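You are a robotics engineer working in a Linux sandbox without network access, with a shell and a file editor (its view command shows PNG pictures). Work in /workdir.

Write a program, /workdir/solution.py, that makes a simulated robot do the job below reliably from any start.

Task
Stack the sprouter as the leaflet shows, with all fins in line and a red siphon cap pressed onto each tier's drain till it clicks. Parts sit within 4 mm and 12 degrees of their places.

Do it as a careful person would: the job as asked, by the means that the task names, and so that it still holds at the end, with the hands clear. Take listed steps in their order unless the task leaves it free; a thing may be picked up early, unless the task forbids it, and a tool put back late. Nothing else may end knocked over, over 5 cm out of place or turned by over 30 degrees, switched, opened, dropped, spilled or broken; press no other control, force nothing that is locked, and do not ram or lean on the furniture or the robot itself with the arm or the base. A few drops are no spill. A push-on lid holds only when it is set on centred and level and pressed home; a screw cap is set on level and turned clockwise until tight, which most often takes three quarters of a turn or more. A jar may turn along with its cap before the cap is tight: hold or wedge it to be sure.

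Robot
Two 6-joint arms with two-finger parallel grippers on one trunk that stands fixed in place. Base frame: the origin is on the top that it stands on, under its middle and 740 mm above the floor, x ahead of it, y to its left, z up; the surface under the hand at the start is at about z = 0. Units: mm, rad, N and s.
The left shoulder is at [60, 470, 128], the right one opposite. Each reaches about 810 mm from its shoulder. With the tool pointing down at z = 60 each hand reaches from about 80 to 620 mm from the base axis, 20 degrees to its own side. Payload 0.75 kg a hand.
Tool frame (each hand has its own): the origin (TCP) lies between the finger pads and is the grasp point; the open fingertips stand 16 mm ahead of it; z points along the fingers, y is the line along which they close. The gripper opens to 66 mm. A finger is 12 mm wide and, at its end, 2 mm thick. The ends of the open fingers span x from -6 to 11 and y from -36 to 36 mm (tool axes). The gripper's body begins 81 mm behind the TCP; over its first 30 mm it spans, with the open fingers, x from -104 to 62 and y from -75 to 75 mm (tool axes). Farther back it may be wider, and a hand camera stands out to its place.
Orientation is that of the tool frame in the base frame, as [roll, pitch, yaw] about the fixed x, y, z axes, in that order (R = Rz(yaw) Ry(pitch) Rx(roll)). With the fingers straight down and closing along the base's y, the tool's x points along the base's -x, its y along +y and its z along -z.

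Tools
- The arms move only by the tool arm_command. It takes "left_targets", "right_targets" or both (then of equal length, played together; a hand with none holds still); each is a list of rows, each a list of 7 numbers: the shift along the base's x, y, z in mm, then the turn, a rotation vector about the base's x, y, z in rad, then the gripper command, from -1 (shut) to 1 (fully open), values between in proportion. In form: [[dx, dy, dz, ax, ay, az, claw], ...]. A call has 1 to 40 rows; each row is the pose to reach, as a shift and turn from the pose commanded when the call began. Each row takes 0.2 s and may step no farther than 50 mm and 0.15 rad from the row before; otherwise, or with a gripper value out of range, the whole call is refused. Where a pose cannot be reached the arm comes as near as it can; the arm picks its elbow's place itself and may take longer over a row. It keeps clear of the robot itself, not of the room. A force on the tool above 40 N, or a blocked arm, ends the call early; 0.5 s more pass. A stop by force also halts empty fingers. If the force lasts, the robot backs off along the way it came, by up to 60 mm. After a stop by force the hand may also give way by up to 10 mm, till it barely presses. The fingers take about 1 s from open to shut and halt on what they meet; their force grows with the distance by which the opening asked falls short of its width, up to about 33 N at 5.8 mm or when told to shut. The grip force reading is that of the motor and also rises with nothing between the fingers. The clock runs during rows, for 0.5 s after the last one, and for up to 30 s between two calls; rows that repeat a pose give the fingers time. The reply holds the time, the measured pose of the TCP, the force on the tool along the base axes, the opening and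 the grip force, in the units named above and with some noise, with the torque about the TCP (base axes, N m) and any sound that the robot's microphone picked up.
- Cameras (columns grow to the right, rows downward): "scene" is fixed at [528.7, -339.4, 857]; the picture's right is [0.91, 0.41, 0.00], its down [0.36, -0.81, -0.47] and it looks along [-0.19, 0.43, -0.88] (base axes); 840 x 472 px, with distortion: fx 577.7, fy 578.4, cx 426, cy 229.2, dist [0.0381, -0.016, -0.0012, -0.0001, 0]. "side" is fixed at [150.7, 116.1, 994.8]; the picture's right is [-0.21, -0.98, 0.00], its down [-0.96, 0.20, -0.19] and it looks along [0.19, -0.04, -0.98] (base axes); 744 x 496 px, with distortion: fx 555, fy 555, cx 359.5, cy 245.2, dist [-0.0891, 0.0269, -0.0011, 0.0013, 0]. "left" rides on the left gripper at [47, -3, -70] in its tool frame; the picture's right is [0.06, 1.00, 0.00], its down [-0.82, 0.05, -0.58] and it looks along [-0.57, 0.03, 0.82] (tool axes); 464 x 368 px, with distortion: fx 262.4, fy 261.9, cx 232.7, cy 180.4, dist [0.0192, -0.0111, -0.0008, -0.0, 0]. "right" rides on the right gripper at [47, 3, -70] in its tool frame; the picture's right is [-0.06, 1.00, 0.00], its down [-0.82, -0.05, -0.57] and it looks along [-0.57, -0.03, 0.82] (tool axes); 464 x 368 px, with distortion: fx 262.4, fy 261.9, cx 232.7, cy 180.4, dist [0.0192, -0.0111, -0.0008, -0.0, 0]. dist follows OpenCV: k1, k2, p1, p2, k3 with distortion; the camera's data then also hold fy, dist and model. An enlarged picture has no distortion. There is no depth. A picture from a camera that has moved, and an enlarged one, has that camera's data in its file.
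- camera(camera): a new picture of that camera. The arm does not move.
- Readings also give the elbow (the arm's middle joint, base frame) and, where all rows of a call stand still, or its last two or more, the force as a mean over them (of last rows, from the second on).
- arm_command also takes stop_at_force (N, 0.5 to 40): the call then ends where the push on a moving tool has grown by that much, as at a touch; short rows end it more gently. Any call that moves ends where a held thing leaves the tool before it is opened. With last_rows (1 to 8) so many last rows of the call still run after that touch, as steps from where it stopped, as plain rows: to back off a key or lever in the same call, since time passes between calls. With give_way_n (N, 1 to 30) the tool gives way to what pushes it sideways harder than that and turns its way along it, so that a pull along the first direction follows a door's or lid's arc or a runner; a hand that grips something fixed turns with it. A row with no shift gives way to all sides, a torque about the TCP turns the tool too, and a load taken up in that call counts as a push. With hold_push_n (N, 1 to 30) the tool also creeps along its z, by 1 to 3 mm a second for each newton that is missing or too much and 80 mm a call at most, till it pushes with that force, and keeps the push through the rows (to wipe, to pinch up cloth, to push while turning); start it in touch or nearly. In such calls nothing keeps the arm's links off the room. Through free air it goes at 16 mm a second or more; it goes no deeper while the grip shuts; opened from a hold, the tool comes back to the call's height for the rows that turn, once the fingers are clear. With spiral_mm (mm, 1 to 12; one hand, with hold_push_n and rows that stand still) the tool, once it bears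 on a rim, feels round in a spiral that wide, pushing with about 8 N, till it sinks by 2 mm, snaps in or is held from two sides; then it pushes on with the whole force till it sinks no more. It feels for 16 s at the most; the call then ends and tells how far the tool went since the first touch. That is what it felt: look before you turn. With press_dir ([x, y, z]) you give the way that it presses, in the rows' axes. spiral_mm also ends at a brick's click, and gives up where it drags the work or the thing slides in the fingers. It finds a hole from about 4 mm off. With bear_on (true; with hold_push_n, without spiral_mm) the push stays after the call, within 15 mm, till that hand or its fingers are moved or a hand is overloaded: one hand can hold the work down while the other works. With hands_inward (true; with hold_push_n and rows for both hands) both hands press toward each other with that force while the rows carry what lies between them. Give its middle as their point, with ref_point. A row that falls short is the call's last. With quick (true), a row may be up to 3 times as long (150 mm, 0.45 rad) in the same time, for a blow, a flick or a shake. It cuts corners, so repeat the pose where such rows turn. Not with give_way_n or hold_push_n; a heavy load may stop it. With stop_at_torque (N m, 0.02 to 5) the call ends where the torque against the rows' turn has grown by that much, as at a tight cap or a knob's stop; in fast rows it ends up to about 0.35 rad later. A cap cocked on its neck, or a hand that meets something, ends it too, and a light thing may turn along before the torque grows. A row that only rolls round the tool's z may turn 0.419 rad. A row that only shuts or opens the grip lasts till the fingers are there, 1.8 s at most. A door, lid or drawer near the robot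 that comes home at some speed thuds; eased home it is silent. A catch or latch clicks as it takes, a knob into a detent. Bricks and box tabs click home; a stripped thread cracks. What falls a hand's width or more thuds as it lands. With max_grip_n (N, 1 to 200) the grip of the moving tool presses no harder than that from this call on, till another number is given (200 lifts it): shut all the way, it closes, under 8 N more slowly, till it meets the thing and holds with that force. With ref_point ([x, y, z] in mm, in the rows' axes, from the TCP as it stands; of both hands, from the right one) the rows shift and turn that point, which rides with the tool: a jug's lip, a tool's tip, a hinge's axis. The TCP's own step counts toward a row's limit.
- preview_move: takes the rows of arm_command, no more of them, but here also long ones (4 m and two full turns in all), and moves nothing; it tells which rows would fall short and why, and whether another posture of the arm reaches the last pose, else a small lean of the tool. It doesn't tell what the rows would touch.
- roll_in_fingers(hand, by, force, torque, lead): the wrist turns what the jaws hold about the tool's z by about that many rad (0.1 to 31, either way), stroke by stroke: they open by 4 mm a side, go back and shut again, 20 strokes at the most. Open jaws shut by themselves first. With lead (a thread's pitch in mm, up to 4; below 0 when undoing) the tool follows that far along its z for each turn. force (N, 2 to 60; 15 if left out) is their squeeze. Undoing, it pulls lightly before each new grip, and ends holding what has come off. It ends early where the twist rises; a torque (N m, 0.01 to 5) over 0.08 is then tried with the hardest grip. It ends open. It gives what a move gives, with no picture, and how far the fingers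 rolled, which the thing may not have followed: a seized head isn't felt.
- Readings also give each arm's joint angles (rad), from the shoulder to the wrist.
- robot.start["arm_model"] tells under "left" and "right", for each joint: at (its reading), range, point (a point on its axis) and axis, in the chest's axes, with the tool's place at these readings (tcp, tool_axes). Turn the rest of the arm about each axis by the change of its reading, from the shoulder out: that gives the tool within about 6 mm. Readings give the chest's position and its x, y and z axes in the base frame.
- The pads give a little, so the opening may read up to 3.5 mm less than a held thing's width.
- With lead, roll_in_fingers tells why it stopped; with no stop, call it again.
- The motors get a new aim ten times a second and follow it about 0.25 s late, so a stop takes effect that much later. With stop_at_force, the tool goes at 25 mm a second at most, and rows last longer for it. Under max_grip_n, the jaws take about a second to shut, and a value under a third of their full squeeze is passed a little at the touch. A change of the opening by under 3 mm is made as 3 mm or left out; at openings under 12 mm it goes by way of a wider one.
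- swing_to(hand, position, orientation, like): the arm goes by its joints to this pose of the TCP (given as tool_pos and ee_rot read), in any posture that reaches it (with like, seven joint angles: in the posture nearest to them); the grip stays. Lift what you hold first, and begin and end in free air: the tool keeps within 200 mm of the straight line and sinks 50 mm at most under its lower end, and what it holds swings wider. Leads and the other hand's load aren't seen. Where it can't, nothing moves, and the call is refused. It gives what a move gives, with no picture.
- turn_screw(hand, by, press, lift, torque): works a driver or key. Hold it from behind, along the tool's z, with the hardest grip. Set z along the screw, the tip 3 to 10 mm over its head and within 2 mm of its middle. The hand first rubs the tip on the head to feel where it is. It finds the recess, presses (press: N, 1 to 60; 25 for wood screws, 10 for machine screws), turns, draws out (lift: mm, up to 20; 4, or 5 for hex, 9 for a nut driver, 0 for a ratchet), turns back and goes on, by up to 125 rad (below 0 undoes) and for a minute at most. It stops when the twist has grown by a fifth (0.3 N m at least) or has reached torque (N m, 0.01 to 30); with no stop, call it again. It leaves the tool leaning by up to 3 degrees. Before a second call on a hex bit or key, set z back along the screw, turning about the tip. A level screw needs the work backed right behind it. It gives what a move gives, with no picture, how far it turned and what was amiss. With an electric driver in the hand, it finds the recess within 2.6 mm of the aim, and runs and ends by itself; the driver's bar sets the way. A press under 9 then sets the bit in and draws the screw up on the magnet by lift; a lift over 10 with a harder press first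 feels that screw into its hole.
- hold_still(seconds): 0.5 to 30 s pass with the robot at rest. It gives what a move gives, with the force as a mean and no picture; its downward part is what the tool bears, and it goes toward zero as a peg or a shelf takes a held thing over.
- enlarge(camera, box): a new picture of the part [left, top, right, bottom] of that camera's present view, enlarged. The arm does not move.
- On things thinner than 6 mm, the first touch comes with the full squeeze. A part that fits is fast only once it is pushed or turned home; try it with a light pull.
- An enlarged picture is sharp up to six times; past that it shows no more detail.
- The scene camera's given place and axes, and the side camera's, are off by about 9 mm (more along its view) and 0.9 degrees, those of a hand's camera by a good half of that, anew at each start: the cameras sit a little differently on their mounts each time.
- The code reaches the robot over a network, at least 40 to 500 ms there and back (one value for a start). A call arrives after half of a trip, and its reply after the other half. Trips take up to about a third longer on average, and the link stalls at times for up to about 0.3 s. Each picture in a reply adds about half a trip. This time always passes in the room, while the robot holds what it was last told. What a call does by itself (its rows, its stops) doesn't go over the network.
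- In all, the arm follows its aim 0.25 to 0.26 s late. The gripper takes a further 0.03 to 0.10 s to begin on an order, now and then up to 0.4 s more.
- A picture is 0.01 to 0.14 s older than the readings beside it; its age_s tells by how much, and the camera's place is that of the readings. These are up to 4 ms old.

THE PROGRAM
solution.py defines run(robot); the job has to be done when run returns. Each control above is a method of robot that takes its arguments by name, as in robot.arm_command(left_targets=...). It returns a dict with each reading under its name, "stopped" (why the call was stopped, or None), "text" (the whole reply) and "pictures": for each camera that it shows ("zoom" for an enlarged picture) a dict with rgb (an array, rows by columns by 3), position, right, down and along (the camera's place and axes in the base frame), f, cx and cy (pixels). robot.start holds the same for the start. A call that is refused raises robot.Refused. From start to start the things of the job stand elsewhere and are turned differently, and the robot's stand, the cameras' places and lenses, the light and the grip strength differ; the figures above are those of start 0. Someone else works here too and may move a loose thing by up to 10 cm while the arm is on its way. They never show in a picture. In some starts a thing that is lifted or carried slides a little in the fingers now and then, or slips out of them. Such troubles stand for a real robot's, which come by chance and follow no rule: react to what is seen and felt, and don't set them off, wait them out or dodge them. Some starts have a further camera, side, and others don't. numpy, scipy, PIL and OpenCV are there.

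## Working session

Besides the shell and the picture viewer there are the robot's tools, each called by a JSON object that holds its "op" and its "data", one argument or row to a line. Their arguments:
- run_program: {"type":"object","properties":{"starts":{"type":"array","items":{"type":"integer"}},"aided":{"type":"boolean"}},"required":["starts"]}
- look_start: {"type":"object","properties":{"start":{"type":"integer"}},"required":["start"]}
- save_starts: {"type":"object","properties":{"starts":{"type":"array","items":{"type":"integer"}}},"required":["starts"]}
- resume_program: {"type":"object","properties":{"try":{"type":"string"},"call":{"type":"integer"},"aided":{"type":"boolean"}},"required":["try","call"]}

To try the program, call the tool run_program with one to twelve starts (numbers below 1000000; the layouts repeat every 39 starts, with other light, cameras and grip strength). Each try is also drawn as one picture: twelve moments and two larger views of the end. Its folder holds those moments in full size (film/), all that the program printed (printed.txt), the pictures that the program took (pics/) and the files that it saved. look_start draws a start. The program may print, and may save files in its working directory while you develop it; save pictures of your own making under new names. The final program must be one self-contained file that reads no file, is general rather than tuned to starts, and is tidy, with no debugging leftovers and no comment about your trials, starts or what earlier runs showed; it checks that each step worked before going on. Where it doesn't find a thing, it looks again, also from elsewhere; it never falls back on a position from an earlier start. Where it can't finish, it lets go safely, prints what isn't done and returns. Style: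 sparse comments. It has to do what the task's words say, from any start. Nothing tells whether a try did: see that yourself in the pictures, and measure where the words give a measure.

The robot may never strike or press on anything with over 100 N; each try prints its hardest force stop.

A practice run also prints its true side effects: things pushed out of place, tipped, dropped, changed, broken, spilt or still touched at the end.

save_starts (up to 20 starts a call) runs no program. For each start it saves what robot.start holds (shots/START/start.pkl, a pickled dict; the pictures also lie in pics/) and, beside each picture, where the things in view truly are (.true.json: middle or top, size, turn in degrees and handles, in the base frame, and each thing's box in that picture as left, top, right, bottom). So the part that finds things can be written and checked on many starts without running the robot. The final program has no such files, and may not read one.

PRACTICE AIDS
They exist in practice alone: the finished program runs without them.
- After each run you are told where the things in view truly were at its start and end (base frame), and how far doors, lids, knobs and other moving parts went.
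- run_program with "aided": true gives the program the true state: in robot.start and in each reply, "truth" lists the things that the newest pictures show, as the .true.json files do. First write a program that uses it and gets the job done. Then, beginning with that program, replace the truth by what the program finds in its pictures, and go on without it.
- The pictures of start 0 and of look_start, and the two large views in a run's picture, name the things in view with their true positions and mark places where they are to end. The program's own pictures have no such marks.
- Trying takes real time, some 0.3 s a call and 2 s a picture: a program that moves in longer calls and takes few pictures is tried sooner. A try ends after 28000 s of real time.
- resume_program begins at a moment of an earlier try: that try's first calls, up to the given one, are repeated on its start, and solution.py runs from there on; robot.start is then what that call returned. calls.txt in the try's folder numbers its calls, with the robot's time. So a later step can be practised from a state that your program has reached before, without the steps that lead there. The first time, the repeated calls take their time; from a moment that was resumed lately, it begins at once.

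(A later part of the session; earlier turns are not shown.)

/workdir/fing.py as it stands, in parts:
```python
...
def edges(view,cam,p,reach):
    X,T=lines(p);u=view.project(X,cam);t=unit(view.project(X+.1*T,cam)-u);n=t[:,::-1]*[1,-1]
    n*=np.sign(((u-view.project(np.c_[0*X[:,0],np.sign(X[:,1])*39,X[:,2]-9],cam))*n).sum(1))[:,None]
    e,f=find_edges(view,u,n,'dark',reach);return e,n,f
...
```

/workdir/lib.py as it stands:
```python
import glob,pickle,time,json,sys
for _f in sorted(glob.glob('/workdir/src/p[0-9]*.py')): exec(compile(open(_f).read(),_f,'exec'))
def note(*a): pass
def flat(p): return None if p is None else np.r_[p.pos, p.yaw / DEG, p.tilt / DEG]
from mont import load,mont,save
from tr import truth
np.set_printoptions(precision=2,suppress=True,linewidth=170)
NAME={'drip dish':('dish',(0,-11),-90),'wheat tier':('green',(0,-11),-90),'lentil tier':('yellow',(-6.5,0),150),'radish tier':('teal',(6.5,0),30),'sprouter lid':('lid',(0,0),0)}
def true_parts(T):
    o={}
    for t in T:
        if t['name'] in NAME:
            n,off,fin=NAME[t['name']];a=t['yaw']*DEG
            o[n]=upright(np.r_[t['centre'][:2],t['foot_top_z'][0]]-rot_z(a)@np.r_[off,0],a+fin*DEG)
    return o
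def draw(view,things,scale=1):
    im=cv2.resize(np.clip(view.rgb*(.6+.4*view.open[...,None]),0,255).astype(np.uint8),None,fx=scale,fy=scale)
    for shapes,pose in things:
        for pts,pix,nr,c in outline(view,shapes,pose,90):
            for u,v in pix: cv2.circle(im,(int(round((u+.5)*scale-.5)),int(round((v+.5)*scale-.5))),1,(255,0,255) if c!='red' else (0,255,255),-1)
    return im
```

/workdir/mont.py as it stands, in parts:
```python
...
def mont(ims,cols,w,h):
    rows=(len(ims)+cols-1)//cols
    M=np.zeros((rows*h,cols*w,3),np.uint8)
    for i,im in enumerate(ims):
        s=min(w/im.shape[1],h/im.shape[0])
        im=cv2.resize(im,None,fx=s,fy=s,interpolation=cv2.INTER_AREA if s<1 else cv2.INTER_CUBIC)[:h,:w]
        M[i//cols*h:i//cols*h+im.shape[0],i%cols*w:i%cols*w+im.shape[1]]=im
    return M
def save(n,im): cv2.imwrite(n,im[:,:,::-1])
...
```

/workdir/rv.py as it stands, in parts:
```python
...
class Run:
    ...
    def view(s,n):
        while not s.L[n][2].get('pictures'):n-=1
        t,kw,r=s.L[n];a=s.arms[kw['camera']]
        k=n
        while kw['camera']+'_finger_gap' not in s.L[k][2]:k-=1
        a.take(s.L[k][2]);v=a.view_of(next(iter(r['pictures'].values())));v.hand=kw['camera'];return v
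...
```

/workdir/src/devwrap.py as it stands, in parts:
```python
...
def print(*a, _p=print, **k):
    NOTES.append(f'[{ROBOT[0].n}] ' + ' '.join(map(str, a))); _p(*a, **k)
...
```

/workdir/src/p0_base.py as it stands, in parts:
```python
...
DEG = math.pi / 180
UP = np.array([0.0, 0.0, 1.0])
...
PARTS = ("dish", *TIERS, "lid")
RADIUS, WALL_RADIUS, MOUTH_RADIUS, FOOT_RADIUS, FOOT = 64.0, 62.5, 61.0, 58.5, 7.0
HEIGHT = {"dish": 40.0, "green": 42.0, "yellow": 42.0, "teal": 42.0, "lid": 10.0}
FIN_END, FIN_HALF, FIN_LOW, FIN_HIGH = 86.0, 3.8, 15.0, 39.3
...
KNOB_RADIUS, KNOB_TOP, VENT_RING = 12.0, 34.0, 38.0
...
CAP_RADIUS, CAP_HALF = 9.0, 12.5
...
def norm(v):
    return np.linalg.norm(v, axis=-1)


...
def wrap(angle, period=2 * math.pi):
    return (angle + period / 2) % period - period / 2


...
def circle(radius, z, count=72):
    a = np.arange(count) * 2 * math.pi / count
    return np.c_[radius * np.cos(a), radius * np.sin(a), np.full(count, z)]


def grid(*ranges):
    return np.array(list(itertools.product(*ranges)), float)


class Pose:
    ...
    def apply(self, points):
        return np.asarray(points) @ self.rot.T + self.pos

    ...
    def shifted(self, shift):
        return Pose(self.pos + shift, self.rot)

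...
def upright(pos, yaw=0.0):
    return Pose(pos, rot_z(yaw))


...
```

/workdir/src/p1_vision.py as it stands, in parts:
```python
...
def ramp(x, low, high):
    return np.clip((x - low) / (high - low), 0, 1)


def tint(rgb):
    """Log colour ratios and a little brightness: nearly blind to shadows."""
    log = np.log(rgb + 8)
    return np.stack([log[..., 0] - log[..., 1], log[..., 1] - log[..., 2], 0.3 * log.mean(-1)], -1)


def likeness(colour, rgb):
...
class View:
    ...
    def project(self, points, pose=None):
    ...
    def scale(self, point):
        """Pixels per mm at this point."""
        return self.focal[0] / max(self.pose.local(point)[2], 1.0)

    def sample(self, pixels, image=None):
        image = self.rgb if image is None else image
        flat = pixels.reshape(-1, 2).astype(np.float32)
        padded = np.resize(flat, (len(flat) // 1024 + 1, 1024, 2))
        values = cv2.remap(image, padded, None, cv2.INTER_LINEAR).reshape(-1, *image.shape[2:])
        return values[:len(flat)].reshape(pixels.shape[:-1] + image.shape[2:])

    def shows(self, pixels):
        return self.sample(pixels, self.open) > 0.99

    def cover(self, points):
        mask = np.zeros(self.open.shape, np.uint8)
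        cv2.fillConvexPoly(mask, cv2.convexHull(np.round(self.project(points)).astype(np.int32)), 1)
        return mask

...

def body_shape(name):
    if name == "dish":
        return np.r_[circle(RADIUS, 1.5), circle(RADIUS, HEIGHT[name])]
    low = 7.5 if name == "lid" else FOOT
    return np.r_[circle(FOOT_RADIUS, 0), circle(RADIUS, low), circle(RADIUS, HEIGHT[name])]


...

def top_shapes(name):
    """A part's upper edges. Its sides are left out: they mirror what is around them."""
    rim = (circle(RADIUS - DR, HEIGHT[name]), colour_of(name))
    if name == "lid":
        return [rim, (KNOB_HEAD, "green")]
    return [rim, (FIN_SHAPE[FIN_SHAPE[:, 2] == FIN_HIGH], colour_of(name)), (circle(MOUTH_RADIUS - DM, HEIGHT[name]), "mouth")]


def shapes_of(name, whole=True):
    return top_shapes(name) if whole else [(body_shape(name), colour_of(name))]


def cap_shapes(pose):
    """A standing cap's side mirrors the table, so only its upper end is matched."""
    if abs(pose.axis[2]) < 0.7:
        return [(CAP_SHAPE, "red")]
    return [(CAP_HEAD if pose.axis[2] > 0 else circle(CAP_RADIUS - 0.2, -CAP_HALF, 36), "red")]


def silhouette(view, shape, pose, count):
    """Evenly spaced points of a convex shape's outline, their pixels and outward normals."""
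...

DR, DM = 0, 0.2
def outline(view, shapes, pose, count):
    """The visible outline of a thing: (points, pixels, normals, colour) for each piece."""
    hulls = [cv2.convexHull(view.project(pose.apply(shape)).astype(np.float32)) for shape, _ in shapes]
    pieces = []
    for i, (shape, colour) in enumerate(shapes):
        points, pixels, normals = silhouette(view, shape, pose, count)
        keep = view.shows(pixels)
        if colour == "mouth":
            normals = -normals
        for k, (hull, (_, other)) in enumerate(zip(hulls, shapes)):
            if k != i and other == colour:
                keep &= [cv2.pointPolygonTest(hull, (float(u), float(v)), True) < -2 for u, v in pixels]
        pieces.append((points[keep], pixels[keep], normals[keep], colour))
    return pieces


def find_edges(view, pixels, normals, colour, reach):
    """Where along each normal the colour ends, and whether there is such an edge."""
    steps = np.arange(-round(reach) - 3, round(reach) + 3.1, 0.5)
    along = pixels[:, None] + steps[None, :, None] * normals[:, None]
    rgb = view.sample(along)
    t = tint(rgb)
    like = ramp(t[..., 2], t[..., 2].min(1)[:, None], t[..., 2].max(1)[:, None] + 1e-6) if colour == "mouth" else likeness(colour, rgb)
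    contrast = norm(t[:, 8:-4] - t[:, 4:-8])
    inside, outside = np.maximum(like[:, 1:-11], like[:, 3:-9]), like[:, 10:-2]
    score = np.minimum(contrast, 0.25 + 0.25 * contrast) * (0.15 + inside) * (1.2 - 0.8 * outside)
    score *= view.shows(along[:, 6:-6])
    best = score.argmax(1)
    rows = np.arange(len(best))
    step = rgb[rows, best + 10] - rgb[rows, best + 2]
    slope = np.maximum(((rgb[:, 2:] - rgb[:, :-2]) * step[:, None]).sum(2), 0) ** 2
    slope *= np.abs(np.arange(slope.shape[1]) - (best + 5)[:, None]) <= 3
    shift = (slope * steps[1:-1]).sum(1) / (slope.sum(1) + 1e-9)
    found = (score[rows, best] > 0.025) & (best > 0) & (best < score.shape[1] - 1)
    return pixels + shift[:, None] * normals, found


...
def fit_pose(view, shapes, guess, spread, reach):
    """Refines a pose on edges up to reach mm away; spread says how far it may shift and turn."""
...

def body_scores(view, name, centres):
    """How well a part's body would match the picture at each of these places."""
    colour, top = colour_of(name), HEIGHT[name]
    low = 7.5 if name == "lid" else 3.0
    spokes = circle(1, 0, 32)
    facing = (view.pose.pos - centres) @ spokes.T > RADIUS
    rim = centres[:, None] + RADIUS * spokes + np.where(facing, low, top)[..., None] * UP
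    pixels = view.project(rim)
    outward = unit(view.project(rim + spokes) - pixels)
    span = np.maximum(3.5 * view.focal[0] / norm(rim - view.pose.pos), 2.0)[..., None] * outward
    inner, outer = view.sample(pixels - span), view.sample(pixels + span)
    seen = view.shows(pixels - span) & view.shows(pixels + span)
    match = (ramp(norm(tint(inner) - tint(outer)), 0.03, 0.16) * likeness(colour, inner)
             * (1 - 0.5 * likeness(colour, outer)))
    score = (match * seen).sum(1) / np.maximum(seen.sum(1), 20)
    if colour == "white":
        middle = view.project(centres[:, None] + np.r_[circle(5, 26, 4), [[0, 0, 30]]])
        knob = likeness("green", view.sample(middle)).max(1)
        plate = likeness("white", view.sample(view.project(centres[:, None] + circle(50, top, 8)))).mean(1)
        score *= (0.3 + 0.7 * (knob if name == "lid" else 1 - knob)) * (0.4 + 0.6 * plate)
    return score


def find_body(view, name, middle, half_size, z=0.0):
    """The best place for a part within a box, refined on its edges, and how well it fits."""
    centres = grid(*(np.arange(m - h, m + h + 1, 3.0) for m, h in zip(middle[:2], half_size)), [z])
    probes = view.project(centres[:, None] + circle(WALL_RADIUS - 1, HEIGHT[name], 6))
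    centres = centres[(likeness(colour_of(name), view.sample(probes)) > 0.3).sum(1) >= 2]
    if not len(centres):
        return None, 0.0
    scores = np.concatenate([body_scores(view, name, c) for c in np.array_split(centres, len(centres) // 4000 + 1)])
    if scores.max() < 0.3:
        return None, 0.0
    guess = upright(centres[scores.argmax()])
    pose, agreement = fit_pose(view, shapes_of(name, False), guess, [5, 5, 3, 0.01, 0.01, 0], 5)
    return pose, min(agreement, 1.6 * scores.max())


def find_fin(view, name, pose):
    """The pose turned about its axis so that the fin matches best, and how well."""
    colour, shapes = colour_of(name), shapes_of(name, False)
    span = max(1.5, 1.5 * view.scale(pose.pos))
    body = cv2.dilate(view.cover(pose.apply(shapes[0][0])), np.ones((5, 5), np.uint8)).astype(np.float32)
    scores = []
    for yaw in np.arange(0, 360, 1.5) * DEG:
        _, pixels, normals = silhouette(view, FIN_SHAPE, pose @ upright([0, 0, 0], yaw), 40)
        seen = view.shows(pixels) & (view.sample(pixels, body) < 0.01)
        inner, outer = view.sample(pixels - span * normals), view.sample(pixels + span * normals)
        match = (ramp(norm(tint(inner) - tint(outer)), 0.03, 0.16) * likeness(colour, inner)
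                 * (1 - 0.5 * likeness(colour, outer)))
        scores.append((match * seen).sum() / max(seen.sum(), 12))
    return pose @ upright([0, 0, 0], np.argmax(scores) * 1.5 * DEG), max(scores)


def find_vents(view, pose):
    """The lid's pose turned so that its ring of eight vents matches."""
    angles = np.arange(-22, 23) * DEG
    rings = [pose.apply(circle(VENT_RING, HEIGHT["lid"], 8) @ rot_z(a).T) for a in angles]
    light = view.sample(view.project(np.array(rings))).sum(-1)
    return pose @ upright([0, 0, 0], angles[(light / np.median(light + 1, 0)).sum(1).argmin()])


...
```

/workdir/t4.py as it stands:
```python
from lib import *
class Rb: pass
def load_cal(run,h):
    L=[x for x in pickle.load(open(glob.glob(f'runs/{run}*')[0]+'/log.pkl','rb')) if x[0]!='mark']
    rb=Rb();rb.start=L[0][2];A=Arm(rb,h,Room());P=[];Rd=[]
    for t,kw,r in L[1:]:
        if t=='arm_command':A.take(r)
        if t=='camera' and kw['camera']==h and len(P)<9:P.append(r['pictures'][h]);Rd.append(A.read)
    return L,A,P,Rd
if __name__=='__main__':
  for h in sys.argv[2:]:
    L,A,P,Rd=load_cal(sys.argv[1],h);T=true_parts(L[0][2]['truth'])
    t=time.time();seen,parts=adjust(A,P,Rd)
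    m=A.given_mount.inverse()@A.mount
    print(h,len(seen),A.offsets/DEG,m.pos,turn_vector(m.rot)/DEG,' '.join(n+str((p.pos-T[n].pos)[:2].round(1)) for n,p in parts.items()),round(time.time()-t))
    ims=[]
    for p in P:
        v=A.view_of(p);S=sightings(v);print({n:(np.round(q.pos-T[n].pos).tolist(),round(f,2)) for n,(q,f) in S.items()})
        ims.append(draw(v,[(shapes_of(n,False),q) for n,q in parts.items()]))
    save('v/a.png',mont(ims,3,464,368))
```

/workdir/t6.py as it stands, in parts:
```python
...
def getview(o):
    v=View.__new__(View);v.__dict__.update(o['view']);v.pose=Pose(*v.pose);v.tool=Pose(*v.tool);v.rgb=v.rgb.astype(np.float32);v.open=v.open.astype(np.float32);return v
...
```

```bash
cd /workdir && ls runs | tail -12; cat runs/016_start0*/notes.txt | cut -c1-190 | head -130; cat t6.py mkset.py t3.py
```

```text
012_start3
013_start3
014_start3
015_start2
016_start0
016_start1
016_start14
016_start15
016_start4
016_start5
017_start15
017_start4
[25] calibrated right 9 [-0.7 -0.2 -0.   0.1  1.4 -3.1] ['dish', 'green', 'lid', 'yellow', 'teal']
[48] calibrated left 9 [-1.3 -0.1  0.6  3.6  0.3  1.2] ['teal', 'yellow', 'dish', 'lid', 'green']
[48] tied [0.8 0.1] [-0.1 -0.5  0.9 -0.4  0.9 -0.2 -0.8 -0.  -0.5 -2.8]
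[48] leaflet [566. 103.   0.   0.   0.] 0.59
[48] cap spot [333.7 234.1   9. ] 13
[48] cap spot [463.7 -91.8   9. ] 9
[48] cap spot [ 520.1 -159.     9. ] 6
[54] inspect green [ 311.4 -115.8    0.6 -177.2    0.6] 0.98 0.82
[57] inspect dish [ 300.5   64.8   -0.7 -168.5    0.2] 0.99 0.99
[57] plan green right 0.21 [ 279.8 -169.6   32.7  -27.2  180. ] [ 300.4   64.6   33.  -168.3    0. ]
[62] confirm green [ 0.9 -0.2 -0.2] 0.77
[70] gripped green 1.6 [ 0.4  0.2  0.3 -0.1 -0.2 -0. ]
[73]    spy green [ 312.9 -115.9   57.8] true [306.0, -117.0, 79.0] -87.0 tilt 1 [57.0, 101.0] gap 1.6
[76]    spy green [302.5  65.1  64.6] true [296.0, 62.0, 81.0] -79.0 tilt 2 [58.0, 105.0] gap 1.6
[90] lowered green 3.72 [ 0.5 -1.5  3.7 -0.2 -0.1 -0. ]
[95] inspect green [ 300.7   64.1   32.6 -168.5    0.7] 0.99 0.98
[95] placed green [-0.2  0.6 -0.4 -0.2  0.7]
[97]    spy green [300.5  63.9  33. ] true [294.0, 60.0, 54.0] -79.0 tilt 0 [33.0, 75.0] gap 66.0
[102] inspect cap 1 [334.1 236.3   9. ] [-0.1  1.  -0. ] 0.55
[105] inspect cap 1 [333.3 236.3   9. ] [-0.1  1.   0. ] 0.7
[105] plan cap 1 left 0.03 [333.7 233.   20.7  96.5 180. ] [300. 200.   9.  90.  90.]
[112] confirm cap 1 [0.6 0.2 0. ] 0.68
[120] gripped cap 1 16.4 [-0.4  0.6 -0.4  0.2  0.1 -0. ]
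[124]    spy cap 1 [332.6 237.3  90.8] true [337.0, 234.0, 91.0] -102.0 tilt 90 [82.0, 101.0] gap 16.4
[130]    spy cap 1 [300.  200.5  33.4] true [304.0, 198.0, 33.0] -118.0 tilt 90 [24.0, 43.0] gap 16.4
[141] lowered cap 1 0.11 [ 0.6 -0.1  0.1  0.1  0.  -0. ]
[146] inspect cap 1 [298.8 199.8   9. ] [-0.  1.  0.] 0.6
[146] plan cap 1 left 0.58 [298.8 206.2  20.1  90.2 135. ] [375.  250.   12.5  30.    0. ]
[150] confirm cap 1 [-0.3  1.3 -0. ] 0.57
[155] gripped cap 1 16.8 [-0.5 -0.1 -0.3  0.1  0.  -0.1]
[159]    spy cap 1 [298.1 201.   91.5] true [302.0, 197.0, 92.0] -179.0 tilt 90 [81.0, 103.0] gap 16.8
[166]    spy cap 1 [374.3 249.9  37. ] true [379.0, 248.0, 36.0] -165.0 tilt 1 [23.0, 49.0] gap 16.8
[173] lowered cap 1 0.83 [ 0.5 -0.6  0.8  0.1 -0.5 -0.2]
[178]       end 1.06
[178] inspect cap 1 [375.9 249.4  12.5] [0. 0. 1.] 1.0
[181] inspect green [ 301.1   64.4   33.2 -168.8    1. ] 0.83 0.81
[181] plan cap 1 left 0.15 [373.  247.8  26.2  30.  180. ] [ 331.3   70.7   53.  -168.7    0. ]
[187] confirm cap 1 [ 0.4  0.4 -0. ] 0.98
[196] gripped cap 1 16.8 [ 0.7  1.1 -0.1 -0.2 -0.1  0.3]
[200]    spy cap 1 [377.6 251.7  96.1] true [381.0, 249.0, 97.0] -164.0 tilt 1 [84.0, 109.0] gap 16.8
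[206]    spy cap 1 [331.5  70.7  97.4] true [335.0, 68.0, 96.0] 178.0 tilt 0 [84.0, 109.0] gap 16.8
[208] bore [0.1 0.4 0. ]
[224] lowered cap 1 1.81 [ 0.2 -0.3  2.  -0.4 -0.2  0. ]
[225]       press 6 0.1 [-2.4, 6.1, 8.7] 
[226]       press 10 0.2 [-1.4, 3.0, 12.7] 
[227]       press 14 0.3 [3.3, -2.9, 18.4] 
[228]       press 18 1.17 [0.2, 2.0, 18.3] snap
[233]    spy cap 1 [331.4  71.   53. ] true [335.0, 68.0, 53.0] 178.0 tilt 0 [40.0, 65.0] gap 31.8
[236] inspect yellow [476.6 191.7   0.3 110.2   1.6] 0.92 0.82
[239] inspect green [ 300.8   64.3   33.7 -168.9    1.2] 0.92 0.95
[239] plan yellow left 0.34 [478.3 129.6  32.7   5.1 180. ] [ 300.9   64.9   68.  -169.2    0. ]
[248] confirm yellow [ 0.9 -0.  -0.2] 0.88
[260] gripped yellow 1.6 [-0.8 -0.4 -2.  -0.1  0.1 -0.3]
[263]    spy yellow [477.6 191.2  59.4] true [475.0, 192.0, 54.0] -40.0 tilt 2 [29.0, 78.0] gap 1.6
[264] Trying again: the left arm stopped: stopped in row 14 (left hand): the held thing left the tool; the commanded pose is now the measured one.
[267]    spy yellow [399.9 141.9 103. ] true [421.0, 140.0, 21.0] -1.0 tilt 0 [0.0, 42.0] gap 0.0
[272] moved yellow [422.9 142.7   0.  148.5   0. ]
[273] inspect yellow [423.4 142.2   0.7 149.3   0.8] 0.85 0.95
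[276] inspect green [ 300.7   64.6   32.9 -169.1    0.7] 0.8 0.86
[276] plan yellow left 0.19 [ 441.5   82.5   32.7 -165.8  180. ] [ 300.8   64.9   68.  -169.2    0. ]
[282] confirm yellow [-0.2 -0.6 -0.1] 0.93
[287] gripped yellow 1.6 [-0.4 -0.1 -0.7  0.3  0.1  0.1]
[290]    spy yellow [421.9 141.8  56.2] true [419.0, 139.0, 78.0] 0.0 tilt 1 [55.0, 101.0] gap 1.6
[294]    spy yellow [303.2  66.2 100.8] true [301.0, 58.0, 121.0] 41.0 tilt 2 [97.0, 146.0] gap 1.6
[308] lowered yellow 0.43 [ 0.6 -0.8  0.4 -0.3 -0.3  0. ]
[313] inspect yellow [ 309.7   88.8    0.7 -169.    10.5] 0.52 0.34
[316] inspect yellow [ 301.9   62.5   68.2 -168.9    2.6] 0.73 0.55
[316] placed yellow [-0.6  2.5  0.2  0.2  2.6]
[318]    spy yellow [301.9  62.5  68.2] true [300.0, 57.0, 89.0] 41.0 tilt 0 [68.0, 110.0] gap 66.0
[318] Trying again: the yellow does not sit right.
[323] inspect yellow [ 301.1   63.4   68.8 -173.1    1. ] 0.61 0.45
[323] plan yellow left 1.61 [ 245.2   91.1  100.7 -112.9  180. ] [ 310.  210.    0. -150.    0.]
[331] confirm yellow [ 0.7  2.5 -0. ] 0.26
[331] Trying again: the yellow has moved.
[336] inspect yellow [ 301.4   63.2   69.  -168.6    1. ] 0.94 0.45
[336] plan yellow left 1.61 [ 242.9   86.9  100.7 -108.7  180. ] [ 310.  210.    0. -150.    0.]
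[340] confirm yellow [ 0.   0.2 -0.2] 0.7
[345] gripped yellow 1.6 [-0.3  0.9 -1.7  0.3  0.1  0.1]
[348]    spy yellow [300.3  65.   88. ] true [299.0, 58.0, 109.0] 42.0 tilt 1 [87.0, 131.0] gap 1.6
[351]    spy yellow [308.3 208.9  69.6] true [309.0, 202.0, 85.0] 60.0 tilt 0 [63.0, 106.0] gap 1.6
[362] lowered yellow 12.33 [ 0.4 -0.5 12.5 -0.2 -0.5 -0. ]
[367] inspect yellow [ 311.   210.3    0.6 -149.9    2.1] 0.88 0.68
[370] inspect green [ 300.5   64.7   33.6 -169.1    1.1] 0.97 0.97
[370] plan yellow left 0.15 [247.6 214.2  31.4 -89.9 177.9] [ 300.3   65.2   68.  -169.2    0. ]
[373] confirm yellow [0.  0.2 0.2] 0.88
[379] gripped yellow 1.6 [ 0.7  0.3 -0.4  0.  -0.1  0.4]
[382]    spy yellow [312.3 212.3  59.3] true [313.0, 205.0, 81.0] 61.0 tilt 2 [58.0, 105.0] gap 1.6
[385]    spy yellow [300.9  64.7  98. ] true [300.0, 58.0, 119.0] 42.0 tilt 1 [96.0, 142.0] gap 1.6
[399] lowered yellow 0.55 [ 0.2 -1.3  0.6 -0.2  0.   0.2]
[404] inspect yellow [ 300.    67.2   69.1 -170.4    0.4] 0.87 0.42
[404] placed yellow [-0.  -2.   1.1 -1.2  0.4]
[406]    spy yellow [299.7  67.5  68. ] true [299.0, 60.0, 89.0] 40.0 tilt 0 [68.0, 110.0] gap 66.0
[410] inspect cap 3 [ 521.8 -157.6    9. ] [-0.8  0.5  0. ] 0.99
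[410] plan cap 3 right 2.2 [ 512.4 -151.5   15.5  -32.9  135. ] [225.  -25.   12.5 120.    0. ]
[417] confirm cap 3 [-0.9 -1.6  0. ] 0.88
[426] gripped cap 3 16.6 [ 0.5  0.9 -0.2  0.1 -0.   0.1]
[430]    spy cap 3 [ 524.2 -158.1   83.8] true [530.0, -160.0, 84.0] 50.0 tilt 89 [74.0, 94.0] gap 16.6
[438]    spy cap 3 [225.3 -24.2  36.6] true [231.0, -26.0, 37.0] -53.0 tilt 0 [25.0, 50.0] gap 16.6
[445] lowered cap 3 -0.46 [ 0.   0.2 -0.5  0.1  0.3 -0.5]
[451]       end 1.02
[451] inspect cap 3 [226.6 -25.6  12.5] [0. 0. 1.] 0.97
[456] inspect yellow [ 300.1   67.6   69.4 -170.6    0.9] 0.79 0.49
[456] plan cap 3 left 0.72 [226.9 -28.9  26.2  93.8 180. ] [280.2  90.9  88.  -65.1   0. ]
[460] confirm cap 3 [0.2 0.6 0. ] 0.8
[464] gripped cap 3 16.4 [-0.5  0.1 -0.9 -0.1  0.1 -0.1]
[468]    spy cap 3 [227.1 -26.8  89.6] true [231.0, -29.0, 89.0] -52.0 tilt 1 [77.0, 102.0] gap 16.4
[475]    spy cap 3 [280.7  91.  133.3] true [285.0, 88.0, 134.0] -31.0 tilt 0 [121.0, 147.0] gap 16.4
[477] bore [ 0.2 -0.   0. ]
[487] lowered cap 3 -0.19 [ 0.4 -0.5 -0.2 -0.2  0.3  0.3]
[488]       press 6 0.22 [2.6, -3.0, 12.7] 
[489]       press 10 0.32 [1.0, -2.0, 13.2] 
[490]       press 14 0.42 [-2.9, 2.0, 14.5] 
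[491]       press 18 0.4 [-2.2, 0.4, 15.8] 
[492]       press 22 0.55 [-2.4, 1.3, 19.6] 
[493]       press 26 0.58 [1.1, -1.9, 24.5] 
[494]       press 30 0.68 [0.3, -1.1, 25.8] 
[495]       press 34 2.0 [1.1, -2.3, 28.0] snap
[500]    spy cap 3 [280.4  90.9  88. ] true [285.0, 88.0, 88.0] -30.0 tilt 0 [75.0, 100.0] gap 32.2
[503] inspect teal [156.2 273.4  -0.3 -26.5   1.4] 0.93 0.65
[506] inspect yellow [ 300.7   66.1   68.  -170.3    2.7] 0.72 0.48
[506] plan teal left 0.53 [ 193.9  223.9   32.7 -146.3  180. ] [ 300.7   66.1  103.  -170.3    0. ]
[510] confirm teal [ 1.  -1.   0.1] 0.39
[510] Trying again: the teal has moved.
[514] moved teal [239.4 252.8  -0.    0.    0. ]
[517] inspect teal [240.  253.5  -0.4 -27.3   1.4] 0.96 1.0
[520] inspect yellow [ 305.7   66.5   64.5 -170.     8.5] 0.53 0.5
[520] plan teal left 0.48 [301.9 259.6  32.7 -87.  180. ] [ 305.7   66.5  103.  -170.     0. ]
[525] confirm teal [-0.1  0.7 -0.2] 0.71
[530] gripped teal 1.6 [-0.2 -0.2 -0.1  0.2  0.2 -0. ]
[533]    spy teal [239.5 253.2  59.3] true [248.0, 244.0, 81.0] -57.0 tilt 0 [59.0, 102.0] gap 1.6
from lib import *
S=pickle.load(open('set.pkl','rb'))
def getview(o):
    v=View.__new__(View);v.__dict__.update(o['view']);v.pose=Pose(*v.pose);v.tool=Pose(*v.tool);v.rgb=v.rgb.astype(np.float32);v.open=v.open.astype(np.float32);return v
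if __name__=='__main__':
    rows=[];ims=[]
    for o in S:
        if o['tag']!='inspect':continue
        name=o['name'];V=getview(o);t=o['truth'];tp=true_parts([t])[name];v=o['vals']
        if t['tilt']>0 or o['n']==313: continue
        z=t['foot_top_z'][0]
        pose=upright([v[0],v[1],z])
        pose,fit0=find_body(V,name,pose.pos,(9,9),z)
        if pose is None: print('none',o['run'],o['n']);continue
        pose=level(pose,z);swing=.05*(name!='lid')
        pose,fin=(find_vents(V,pose),1) if name=='lid' else find_fin(V,name,pose)
        seen,fit=fit_pose(V,shapes_of(name),pose,[3,3,4,.06,.06,swing],4)
        yaw=wrap(seen.yaw-tp.yaw,math.pi/4 if name=='lid' else 2*math.pi)/DEG
        rows.append((PARTS.index(name),z>0,seen.pos[2]-z,seen.tilt/DEG,yaw,fit,fin,seen.pos[2]-z+64*seen.tilt))
        if seen.tilt>1.5*DEG or abs(seen.pos[2]-z)>1.8 or abs(yaw)>3 or fit<.6:
            print(o['run'],o['n'],name,z,np.array(rows[-1][2:]))
            im=draw(V,[(shapes_of(name),seen)]);cv2.putText(im,f"{o['run']} {o['n']}",(3,14),0,.5,(255,0,255),1);ims.append(im)
    A=np.array(rows)
    for k in range(5):
        for s in (0,1):
            B=A[(A[:,0]==k)&(A[:,1]==s)]
            if len(B):print(PARTS[k],s,len(B),'mean',B[:,2:].mean(0),'sd',B[:,2:].std(0),'max',B[:,[3,7]].max(0))
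    if ims:save('v/a.png',mont(ims[:9],3,464,374))
# collects zoomed inspection views with truth -> set.pkl
from rv import *
import os
out=[]
for run in sys.argv[1:]:
    R=Run(run)
    for name,word in (('dish','dish'),('green','wheat'),('yellow','lentil'),('teal','radish'),('lid','lid')):
        for tag in ('inspect','confirm'):
            for n,v in R.find(f'{tag} {name}'):
                V=R.view(n)
                if V.hand not in R.cal: continue
                T=R.truth(n,word)
                if not T: continue
                out.append(dict(run=run,n=n,tag=tag,name=name,vals=v,view=V.__dict__,truth=T[0]))
for o in out:
    for k in ('pose','tool'): o['view'][k]=(o['view'][k].pos,o['view'][k].rot)
    o['view']['rgb']=o['view']['rgb'].astype(np.float16);o['view']['open']=o['view']['open'].astype(np.uint8)
pickle.dump(out,open('set.pkl','wb'));print(len(out))
from lib import *
class Rb: pass
LY={2:150,4:150,11:150,13:150,18:150,30:150,15:50,17:50,21:50}
def leaflet_dist(c,r,s):
    x,y,z=c.T;face=z*.5-(x-572)*.866
    return (np.maximum(np.maximum(face,np.abs(y-LY.get(s,100))-210),z-265)-r).min()
def one(s,rng=None):
    T=truth(s);rb=Rb();rb.start=load(s);room=Room();room.things.update(true_parts(T));room.leaflet=upright([572,LY.get(s,100),0]);room.fence_in();rng=np.random.default_rng(s)
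    pan=[t for t in T if 'foil pan' in t['name']];pany=LY.get(s,100)-302
    for i,t in enumerate(t for t in T if t['name']=='siphon cap'): room.things[f'cap{i}']=lying_cap(t['centre'],rng.uniform(0,6.3)) if t['tilt']>45 else upright(t['centre'])
    arms=[Arm(rb,h,room) for h in SHOULDER];out=[];t0=time.time();worst=[999,999]
    def do(name,m):
        for a in arms:a.reluctance=1.*(a is not m.arm)
        for p in(m.start,m.goal):
            c,r=m.arm.body(m.arm.reach(p@m.grasp.tool),m.grasp.gap);worst[0]=min(worst[0],leaflet_dist(c,r,s))
            worst[1]=min(worst[1],(np.maximum(np.maximum(c[:,1]-pany,np.abs(c[:,0]-382)-172),c[:,2]-45)-r).min())
        out.append(f"{name[0]}{m.arm.hand[0].upper()}{round(180-(m.start@m.grasp.tool).tilt/DEG)}:{m.cost:.0f}");room.things[name]=m.goal
    below='dish'
    for name in (*TIERS,'lid'):
        goal=room.things[below].shifted((HEIGHT[below]-FOOT)*UP);goals=spun(goal,YAWS[::3]) if name=='lid' else [goal]
        for k in range(3):
            m=plan_part(arms,name,goals,room)
            if m is None:out.append('FAIL '+name);room.things[name]=goal;break
            do(name,m)
            if m.goal.pos[2]>20:break
        below=name
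        if name=='lid':break
        seat=goal@Pose(drain_of(name)+(DRAIN_SEAT+CAP_HALF)*UP)
        cap=min((n for n in room.things if n not in PARTS and room.things[n].pos[2]<20),key=lambda n:-room.things[n].pos[1])
        for k in range(4):
            m=plan_cap(arms,cap,seat,room)
            if m is None:out.append('FAIL cap');room.things[cap]=seat;break
            do(cap,m)
            if m.goal.pos[2]>20:break
        out.append('|')
    return f"{s} {' '.join(out)} leaf {worst[0]:.0f} pan {worst[1]:.0f} {time.time()-t0:.0f}s"
if __name__=='__main__':
    import multiprocessing as mp
    with mp.Pool(2) as p:
        for o in p.imap(one,eval(sys.argv[1])):print(o,flush=True)
```

```bash
cd /workdir && cp -r src src_bak_ctx3 && python3 - <<'EOF'
import re
p='src/p1_vision.py'; s=open(p).read()
old=s[s.index('def body_shape(name):'):s.index('def cap_shapes(pose):')]
new='''FIN_TOP = grid((RADIUS - 1, FIN_END - 0.4), (0.3 - FIN_HALF, FIN_HALF - 0.3), [FIN_HIGH])
FIN_SHAPE = np.r_[FIN_TOP, FIN_TOP - (FIN_HIGH - FIN_LOW) * UP]
KNOB_HEAD = np.r_[circle(KNOB_RADIUS, KNOB_TOP - 2.5, 36), circle(KNOB_RADIUS - 2.3, KNOB_TOP, 36)]
CAP_HEAD = np.r_[circle(CAP_RADIUS, CAP_HALF - 3, 36), circle(CAP_RADIUS - 2.7, CAP_HALF, 36)]
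CAP_SHAPE = np.r_[circle(CAP_RADIUS - 0.2, -CAP_HALF, 36), CAP_HEAD]


def colour_of(name):
    return "white" if name in ("dish", "lid") else name


def body_shape(name):
    if name == "dish":
        return np.r_[circle(RADIUS, 1.5), circle(RADIUS, HEIGHT[name])]
    return np.r_[circle(FOOT_RADIUS, 0), circle(RADIUS, 7.5 if name == "lid" else FOOT), circle(RADIUS, HEIGHT[name])]


def body_shapes(name):
    return [(body_shape(name), colour_of(name))]


def top_shapes(name):
    """A part's upper edges. Its sides are left out: they mirror what is around them."""
    rim = (circle(RADIUS, HEIGHT[name]), colour_of(name))
    if name == "lid":
        return [rim, (KNOB_HEAD, "green")]
    return [rim, (FIN_TOP, colour_of(name)), (circle(MOUTH_RADIUS, HEIGHT[name]), "mouth")]


'''
s=s.replace(old,new).replace('DR, DM = 0, 0.2\n','')
s=s.replace('''    like = ramp(t[..., 2], t[..., 2].min(1)[:, None], t[..., 2].max(1)[:, None] + 1e-6) if colour == "mouth" else likeness(colour, rgb)
''','''    if colour == "mouth":
        like = ramp(t[..., 2], t[..., 2].min(1)[:, None], t[..., 2].max(1)[:, None] + 1e-6)
    else:
        like = likeness(colour, rgb)
''')
s=s.replace('shapes_of(name, False)','body_shapes(name)')
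s=s.replace('''def body_scores(view, name, centres):''','''def edge_match(view, pixels, outward, colour):
    """How clearly a colour ends at each pixel, going outward, and whether that place shows."""
    inner, outer = view.sample(pixels - outward), view.sample(pixels + outward)
    contrast = ramp(norm(tint(inner) - tint(outer)), 0.03, 0.16)
    return (contrast * likeness(colour, inner) * (1 - 0.5 * likeness(colour, outer)),
            view.shows(pixels - outward) & view.shows(pixels + outward))


def body_scores(view, name, centres):''')
s=s.replace('''    inner, outer = view.sample(pixels - span), view.sample(pixels + span)
    seen = view.shows(pixels - span) & view.shows(pixels + span)
    match = (ramp(norm(tint(inner) - tint(outer)), 0.03, 0.16) * likeness(colour, inner)
             * (1 - 0.5 * likeness(colour, outer)))
''','''    match, seen = edge_match(view, pixels, span, colour)
''')
old=s[s.index('def find_fin(view, name, pose):'):s.index('def find_vents(view, pose):')]
new='''def find_rim(view, name, pose, reach):
    """The pose shifted by up to reach mm so that the top of its wall matches best."""
    shifts = grid(*[np.arange(-reach, reach + 0.1)] * 2, [0])
    rings = [view.project(pose.apply(circle(WALL_RADIUS + out, HEIGHT[name], 72)) + shifts[:, None])
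             for out in (-3.2, 0, 3.2)]
    inner, top, outer = (view.sample(ring) for ring in rings)
    steps = [ramp(norm(tint(top) - tint(side)), 0.01, 0.1) for side in (outer, inner)]
    match = likeness(colour_of(name), top) * (steps[0] + (name != "lid") * steps[1])
    return pose.shifted(shifts[(match * view.shows(rings[0]) * view.shows(rings[2])).sum(1).argmax()])


def find_fin(view, name, pose):
    """The pose turned about its axis so that the fin matches best, and how well."""
    span = max(1.5, 1.5 * view.scale(pose.pos))
    body = cv2.dilate(view.cover(pose.apply(body_shape(name))), np.ones((5, 5), np.uint8)).astype(np.float32)
    scores = []
    for yaw in np.arange(0, 360, 1.5) * DEG:
        _, pixels, normals = silhouette(view, FIN_SHAPE, pose @ upright([0, 0, 0], yaw), 40)
        match, seen = edge_match(view, pixels, span * normals, colour_of(name))
        seen &= view.sample(pixels, body) < 0.01
        scores.append((match * seen).sum() / max(seen.sum(), 12))
    return pose @ upright([0, 0, 0], np.argmax(scores) * 1.5 * DEG), max(scores)


'''
s=s.replace(old,new)
open(p,'w').write(s)
p='src/p0_base.py'; s=open(p).read()
s=s.replace('64.0, 62.5, 61.0, 58.5, 7.0','64.0, 62.5, 60.8, 58.5, 7.0'); open(p,'w').write(s)
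for p in ('src/p3_calib.py','src/p5_scout.py'):
    s=open(p).read(); s=s.replace('shapes_of(name, False)','body_shapes(name)').replace('shapes_of(name)','top_shapes(name)'); open(p,'w').write(s)
EOF
sed -i 's/shapes_of(name,False)/body_shapes(name)/g; s/shapes_of(name)/top_shapes(name)/g' t6.py
grep -n shapes_of src/*.py t4.py
cat > t7.py <<'EOF'
from t6 import *
rng=np.random.default_rng(0);rows=[];ims=[]
for o in S:
    if o['tag']!='inspect':continue
    name=o['name'];V=getview(o);t=o['truth'];tp=true_parts([t])[name];v=o['vals']
    if t['tilt']>0 or o['n']==313: continue
    z=t['foot_top_z'][0]
    ref=None
    for k in range(3):
        g=upright([v[0],v[1],z]).shifted(rng.uniform(-9,9,3)*[1,1,.2]*(k>0))
        t0=time.time()
        pose=find_rim(V,name,g,16);swing=.05*(name!='lid')
        pose,fin=(find_vents(V,pose),1) if name=='lid' else find_fin(V,name,pose)
        seen,fit=fit_pose(V,top_shapes(name),pose,[3,3,4,.06,.06,swing],3)
        yaw=wrap(seen.yaw-tp.yaw,math.pi/4 if name=='lid' else 2*math.pi)/DEG
        ref=ref or seen
        rows.append((PARTS.index(name),z>0,seen.pos[2]-z,seen.tilt/DEG,yaw,fit,fin,seen.pos[2]-z+64*seen.tilt,norm((pose.pos-seen.pos)[:2]),norm(ref.pos-seen.pos),time.time()-t0))
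        if seen.tilt>1.5*DEG or abs(seen.pos[2]-z)>1.8 or abs(yaw)>3 or fit<.6 or norm(ref.pos-seen.pos)>1:
            print(o['run'],o['n'],name,z,np.array(rows[-1][2:]))
            im=draw(V,[(top_shapes(name),seen)]);cv2.putText(im,f"{o['run']} {o['n']}",(3,14),0,.5,(255,0,255),1);ims.append(im)
A=np.array(rows)
for k in range(5):
    for s in (0,1):
        B=A[(A[:,0]==k)&(A[:,1]==s)]
        if len(B):print(PARTS[k],s,len(B),'mean',B[:,2:].mean(0),'min',B[:,[5,6]].min(0),'max',B[:,[3,7,8,9]].max(0))
if ims:save('v/a.png',mont(ims[:9],3,464,374))
EOF
python3 t7.py
```

```text
t4.py:19:        ims.append(draw(v,[(shapes_of(n,False),q) for n,q in parts.items()]))
016_start0 323 yellow 68.0 [ 0.21  3.6  -1.51  0.66  0.44  4.23  2.61  0.    0.18]
016_start0 323 yellow 68.0 [ 0.7   0.74 -4.84  0.74  0.36  1.53  2.2   0.63  0.18]
016_start0 323 yellow 68.0 [ 0.71  0.72 -4.84  0.74  0.36  1.51  1.99  0.65  0.18]
016_start0 404 yellow 68.0 [-1.16  5.73  0.52  0.56  0.44  5.24  3.1   2.31  0.22]
016_start0 456 yellow 68.0 [ 0.63  0.44 -4.87  0.74  0.53  1.11  2.2   0.2   0.22]
016_start0 456 yellow 68.0 [ 0.62  0.44 -4.87  0.74  0.52  1.11  2.24  0.2   0.21]
016_start0 506 yellow 68.0 [ 0.6   0.48 -4.93  0.72  0.48  1.14  1.81  0.    0.22]
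016_start0 506 yellow 68.0 [ 0.6   0.48 -4.91  0.72  0.53  1.14  1.93  0.01  0.22]
016_start0 520 yellow 68.0 [ 0.62  0.36 -5.08  0.73  0.53  1.02  2.26  0.14  0.18]
016_start0 952 teal 103.0 [0.71 0.75 4.84 0.61 0.45 1.54 1.11 0.09 0.21]
016_start0 952 teal 103.0 [0.71 0.74 4.83 0.62 0.43 1.54 1.2  0.08 0.21]
016_start0 1070 teal 103.0 [0.51 0.73 4.77 0.62 0.47 1.33 0.93 0.   0.21]
016_start0 1120 teal 103.0 [0.67 0.69 4.86 0.61 0.42 1.44 1.17 0.1  0.21]
016_start0 851 lid 0.0 [-0.22  0.37 -4.    0.93  1.    0.19  1.13  0.01  0.07]
016_start0 851 lid 0.0 [-0.22  0.36 -4.    0.93  1.    0.18  1.38  0.02  0.07]
016_start0 873 lid 0.0 [-0.2   0.58 -3.    0.92  1.    0.45  1.88  0.03  0.08]
016_start0 924 lid 0.0 [-0.08  0.35 -5.    0.92  1.    0.32  1.47  0.    0.07]
016_start0 924 lid 0.0 [-0.08  0.36 -4.    0.92  1.    0.33  1.39  0.01  0.07]
016_start0 949 lid 0.0 [-0.11  0.4  -4.    0.92  1.    0.33  1.33  0.    0.07]
016_start0 949 lid 0.0 [-0.12  0.4  -4.    0.92  1.    0.33  1.14  0.01  0.07]
016_start0 949 lid 0.0 [-0.12  0.39 -3.    0.92  1.    0.31  1.53  0.01  0.07]
016_start0 973 lid 0.0 [-0.13  0.39 -4.    0.9   1.    0.31  0.96  0.01  0.07]
016_start0 973 lid 0.0 [-0.1   0.39 -3.    0.91  1.    0.33  1.16  0.02  0.07]
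016_start0 995 lid 0.0 [0.02 0.37 5.   0.92 1.   0.43 1.2  0.01 0.07]
016_start0 995 lid 0.0 [ 0.01  0.36 -3.    0.91  1.    0.41  1.43  0.01  0.07]
016_start0 1009 lid 0.0 [-0.38  0.41  5.    0.93  1.    0.08  1.39  0.    0.08]
016_start0 1009 lid 0.0 [-0.37  0.38 -3.    0.93  1.    0.06  0.92  0.02  0.07]
016_start0 1009 lid 0.0 [-0.37  0.41 -4.    0.93  1.    0.09  1.26  0.01  0.08]
016_start0 1033 lid 0.0 [-0.06  0.41 -3.    0.93  1.    0.4   1.13  0.    0.07]
016_start0 1033 lid 0.0 [-0.06  0.41 -3.    0.92  1.    0.4   1.27  0.    0.07]
016_start0 1033 lid 0.0 [-0.07  0.41 -3.    0.93  1.    0.39  1.76  0.01  0.07]
016_start0 1053 lid 0.0 [ 0.12  0.35 -3.    0.91  1.    0.51  0.74  0.    0.08]
016_start0 1053 lid 0.0 [ 0.13  0.35 -3.    0.9   1.    0.52  0.84  0.01  0.08]
016_start0 1053 lid 0.0 [ 0.12  0.37 -5.    0.9   1.    0.53  1.27  0.01  0.08]
016_start0 1067 lid 0.0 [-0.09  0.34 -4.    0.91  1.    0.29  1.26  0.    0.07]
016_start0 1067 lid 0.0 [-0.09  0.34 -4.    0.91  1.    0.28  1.13  0.01  0.07]
016_start0 1067 lid 0.0 [-0.09  0.34 -4.    0.91  1.    0.29  1.65  0.    0.07]
016_start0 1090 lid 0.0 [-0.02  0.37 -4.    0.9   1.    0.39  1.24  0.    0.08]
016_start0 1090 lid 0.0 [-0.02  0.37 -4.    0.9   1.    0.4   1.43  0.01  0.08]
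016_start0 1090 lid 0.0 [-0.02  0.37 -4.    0.9   1.    0.4   1.5   0.01  0.08]
016_start0 1117 lid 0.0 [-0.23  0.29 -3.    0.92  1.    0.09  1.25  0.    0.08]
016_start0 1117 lid 0.0 [-0.22  0.29 -3.    0.92  1.    0.11  1.37  0.02  0.07]
016_start0 1134 lid 0.0 [ 0.21  0.39 -4.    0.85  1.    0.64  1.28  0.    0.07]
016_start0 1134 lid 0.0 [ 0.18  0.38 -3.    0.86  1.    0.61  0.22  0.02  0.07]
016_start0 1134 lid 0.0 [ 0.18  0.38 -3.    0.86  1.    0.61  1.04  0.02  0.07]
016_start0 1160 lid 0.0 [0.6  0.22 4.   0.85 1.   0.84 0.93 0.   0.07]
016_start1 344 yellow 0.0 [-1.29  7.13 -1.72  0.63  0.17  6.68  3.4   3.03  0.21]
016_start1 463 yellow 68.0 [ 0.35  0.35 -3.69  0.76  0.76  0.73  1.86  0.    0.18]
016_start1 596 yellow 68.0 [ 0.28  0.4  -3.75  0.77  0.7   0.73  2.06  0.04  0.21]
016_start4 124 dish 0.0 [-1.07  5.16 -1.27  0.53  0.59  4.7   2.27  1.21  0.17]
016_start4 124 dish 0.0 [ 5.76  9.28 -1.2   0.51  0.56 16.12  4.46  7.65  0.21]
016_start4 636 yellow 68.0 [1.28 4.04 0.03 0.58 0.91 5.79 2.   1.92 0.19]
016_start4 1211 teal 103.0 [-0.51  0.51  5.2   0.88  0.09  0.06  0.86  0.07  0.19]
016_start4 865 lid 0.0 [-0.33  0.06 -4.    0.92  1.   -0.27  1.51  0.02  0.07]
016_start4 908 lid 0.0 [-0.16  0.15  4.    0.93  1.    0.01  1.67  0.    0.07]
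016_start4 908 lid 0.0 [-0.15  0.16 -3.    0.93  1.    0.02  1.02  0.01  0.07]
016_start4 939 lid 0.0 [-0.07  0.14  5.    0.92  1.    0.09  1.61  0.    0.07]
016_start4 939 lid 0.0 [-0.07  0.14  5.    0.91  1.    0.09  1.31  0.    0.07]
016_start4 965 lid 0.0 [-0.46  0.1   5.    0.91  1.   -0.35  1.61  0.    0.07]
016_start4 987 lid 0.0 [-0.34  0.14  5.    0.9   1.   -0.18  1.49  0.    0.07]
016_start4 987 lid 0.0 [-0.33  0.14  5.    0.9   1.   -0.18  1.43  0.    0.07]
016_start4 1055 lid 0.0 [-0.43  0.16 -4.    0.93  1.   -0.25  1.44  0.04  0.07]
016_start4 1106 lid 0.0 [-0.23  0.11 -3.    0.94  1.   -0.11  1.47  0.    0.07]
016_start4 1128 lid 0.0 [-0.25  0.13 -3.    0.92  1.   -0.11  1.46  0.    0.07]
016_start5 505 yellow 0.0 [0.98 3.59 2.7  0.7  0.93 4.99 2.39 1.13 0.29]
016_start5 651 yellow 0.0 [0.61 3.28 2.34 0.53 0.96 4.27 2.47 0.   0.28]
016_start5 651 yellow 0.0 [0.12 3.   2.63 0.5  0.85 3.47 2.3  0.67 0.29]
016_start5 651 yellow 0.0 [0.62 3.32 2.32 0.52 0.98 4.33 2.58 0.04 0.29]
016_start14 57 dish 0.0 [-0.58  0.41  2.04  0.58  0.97 -0.12  1.62  0.    0.28]
016_start14 57 dish 0.0 [-0.57  0.41  2.04  0.58  0.97 -0.12  1.61  0.    0.28]
016_start14 57 dish 0.0 [-0.57  0.41  2.04  0.58  0.97 -0.12  1.41  0.    0.28]
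016_start14 259 yellow 0.0 [-0.4   1.75  1.13  0.8   0.82  1.56  2.55  0.    0.28]
016_start14 259 yellow 0.0 [-0.39  1.76  1.13  0.8   0.82  1.57  2.62  0.03  0.28]
016_start14 259 yellow 0.0 [-0.39  1.79  1.13  0.8   0.88  1.6   2.63  0.02  0.28]
016_start15 56 dish 0.0 [ 0.17  0.18 -1.64  0.57  0.98  0.36  1.93  0.    0.22]
016_start15 56 dish 0.0 [-1.79  1.82 -4.11  0.48  1.    0.25  0.54  3.15  0.23]
016_start15 56 dish 0.0 [ 0.16  0.18 -1.63  0.57  0.58  0.36  1.06  0.01  0.22]
016_start15 237 yellow 0.0 [0.17 3.46 1.83 0.53 0.83 4.04 2.12 0.   0.2 ]
016_start15 237 yellow 0.0 [0.02 3.38 1.73 0.52 0.82 3.79 2.43 0.21 0.21]
016_start15 237 yellow 0.0 [0.23 3.49 1.87 0.52 0.84 4.12 2.12 0.07 0.21]
dish 0 30 mean [-0.17  0.96  0.62  0.64  0.8   0.9   1.52  0.4   0.21] min [0.48 0.56] max [ 9.28 16.12  4.46  7.65]
green 0 30 mean [-0.33  0.34  0.26  0.85  0.9   0.05  1.13  0.01  0.21] min [0.74 0.59] max [0.48 1.03 2.45 0.04]
green 1 96 mean [-0.08  0.32 -0.04  0.82  0.82  0.27  1.32  0.01  0.21] min [0.7  0.25] max [0.69 1.06 2.55 0.03]
yellow 0 48 mean [0.16 1.12 0.64 0.74 0.81 1.41 1.78 0.13 0.21] min [0.5  0.08] max [7.13 6.68 3.4  3.03]
yellow 1 105 mean [ 0.3   0.47 -0.61  0.79  0.75  0.83  1.74  0.07  0.22] min [0.56 0.33] max [5.73 5.79 3.1  2.31]
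teal 0 39 mean [-0.19  0.41  0.24  0.82  0.75  0.27  1.23  0.01  0.21] min [0.75 0.29] max [0.88 0.76 1.88 0.12]
teal 1 201 mean [0.1  0.36 0.05 0.79 0.65 0.5  1.11 0.01 0.2 ] min [0.61 0.09] max [0.75 1.57 2.84 0.12]
lid 0 192 mean [-0.25  0.23 -0.6   0.93  1.   -0.    1.26  0.01  0.07] min [0.84 1.  ] max [0.66 1.07 2.16 0.05]
```

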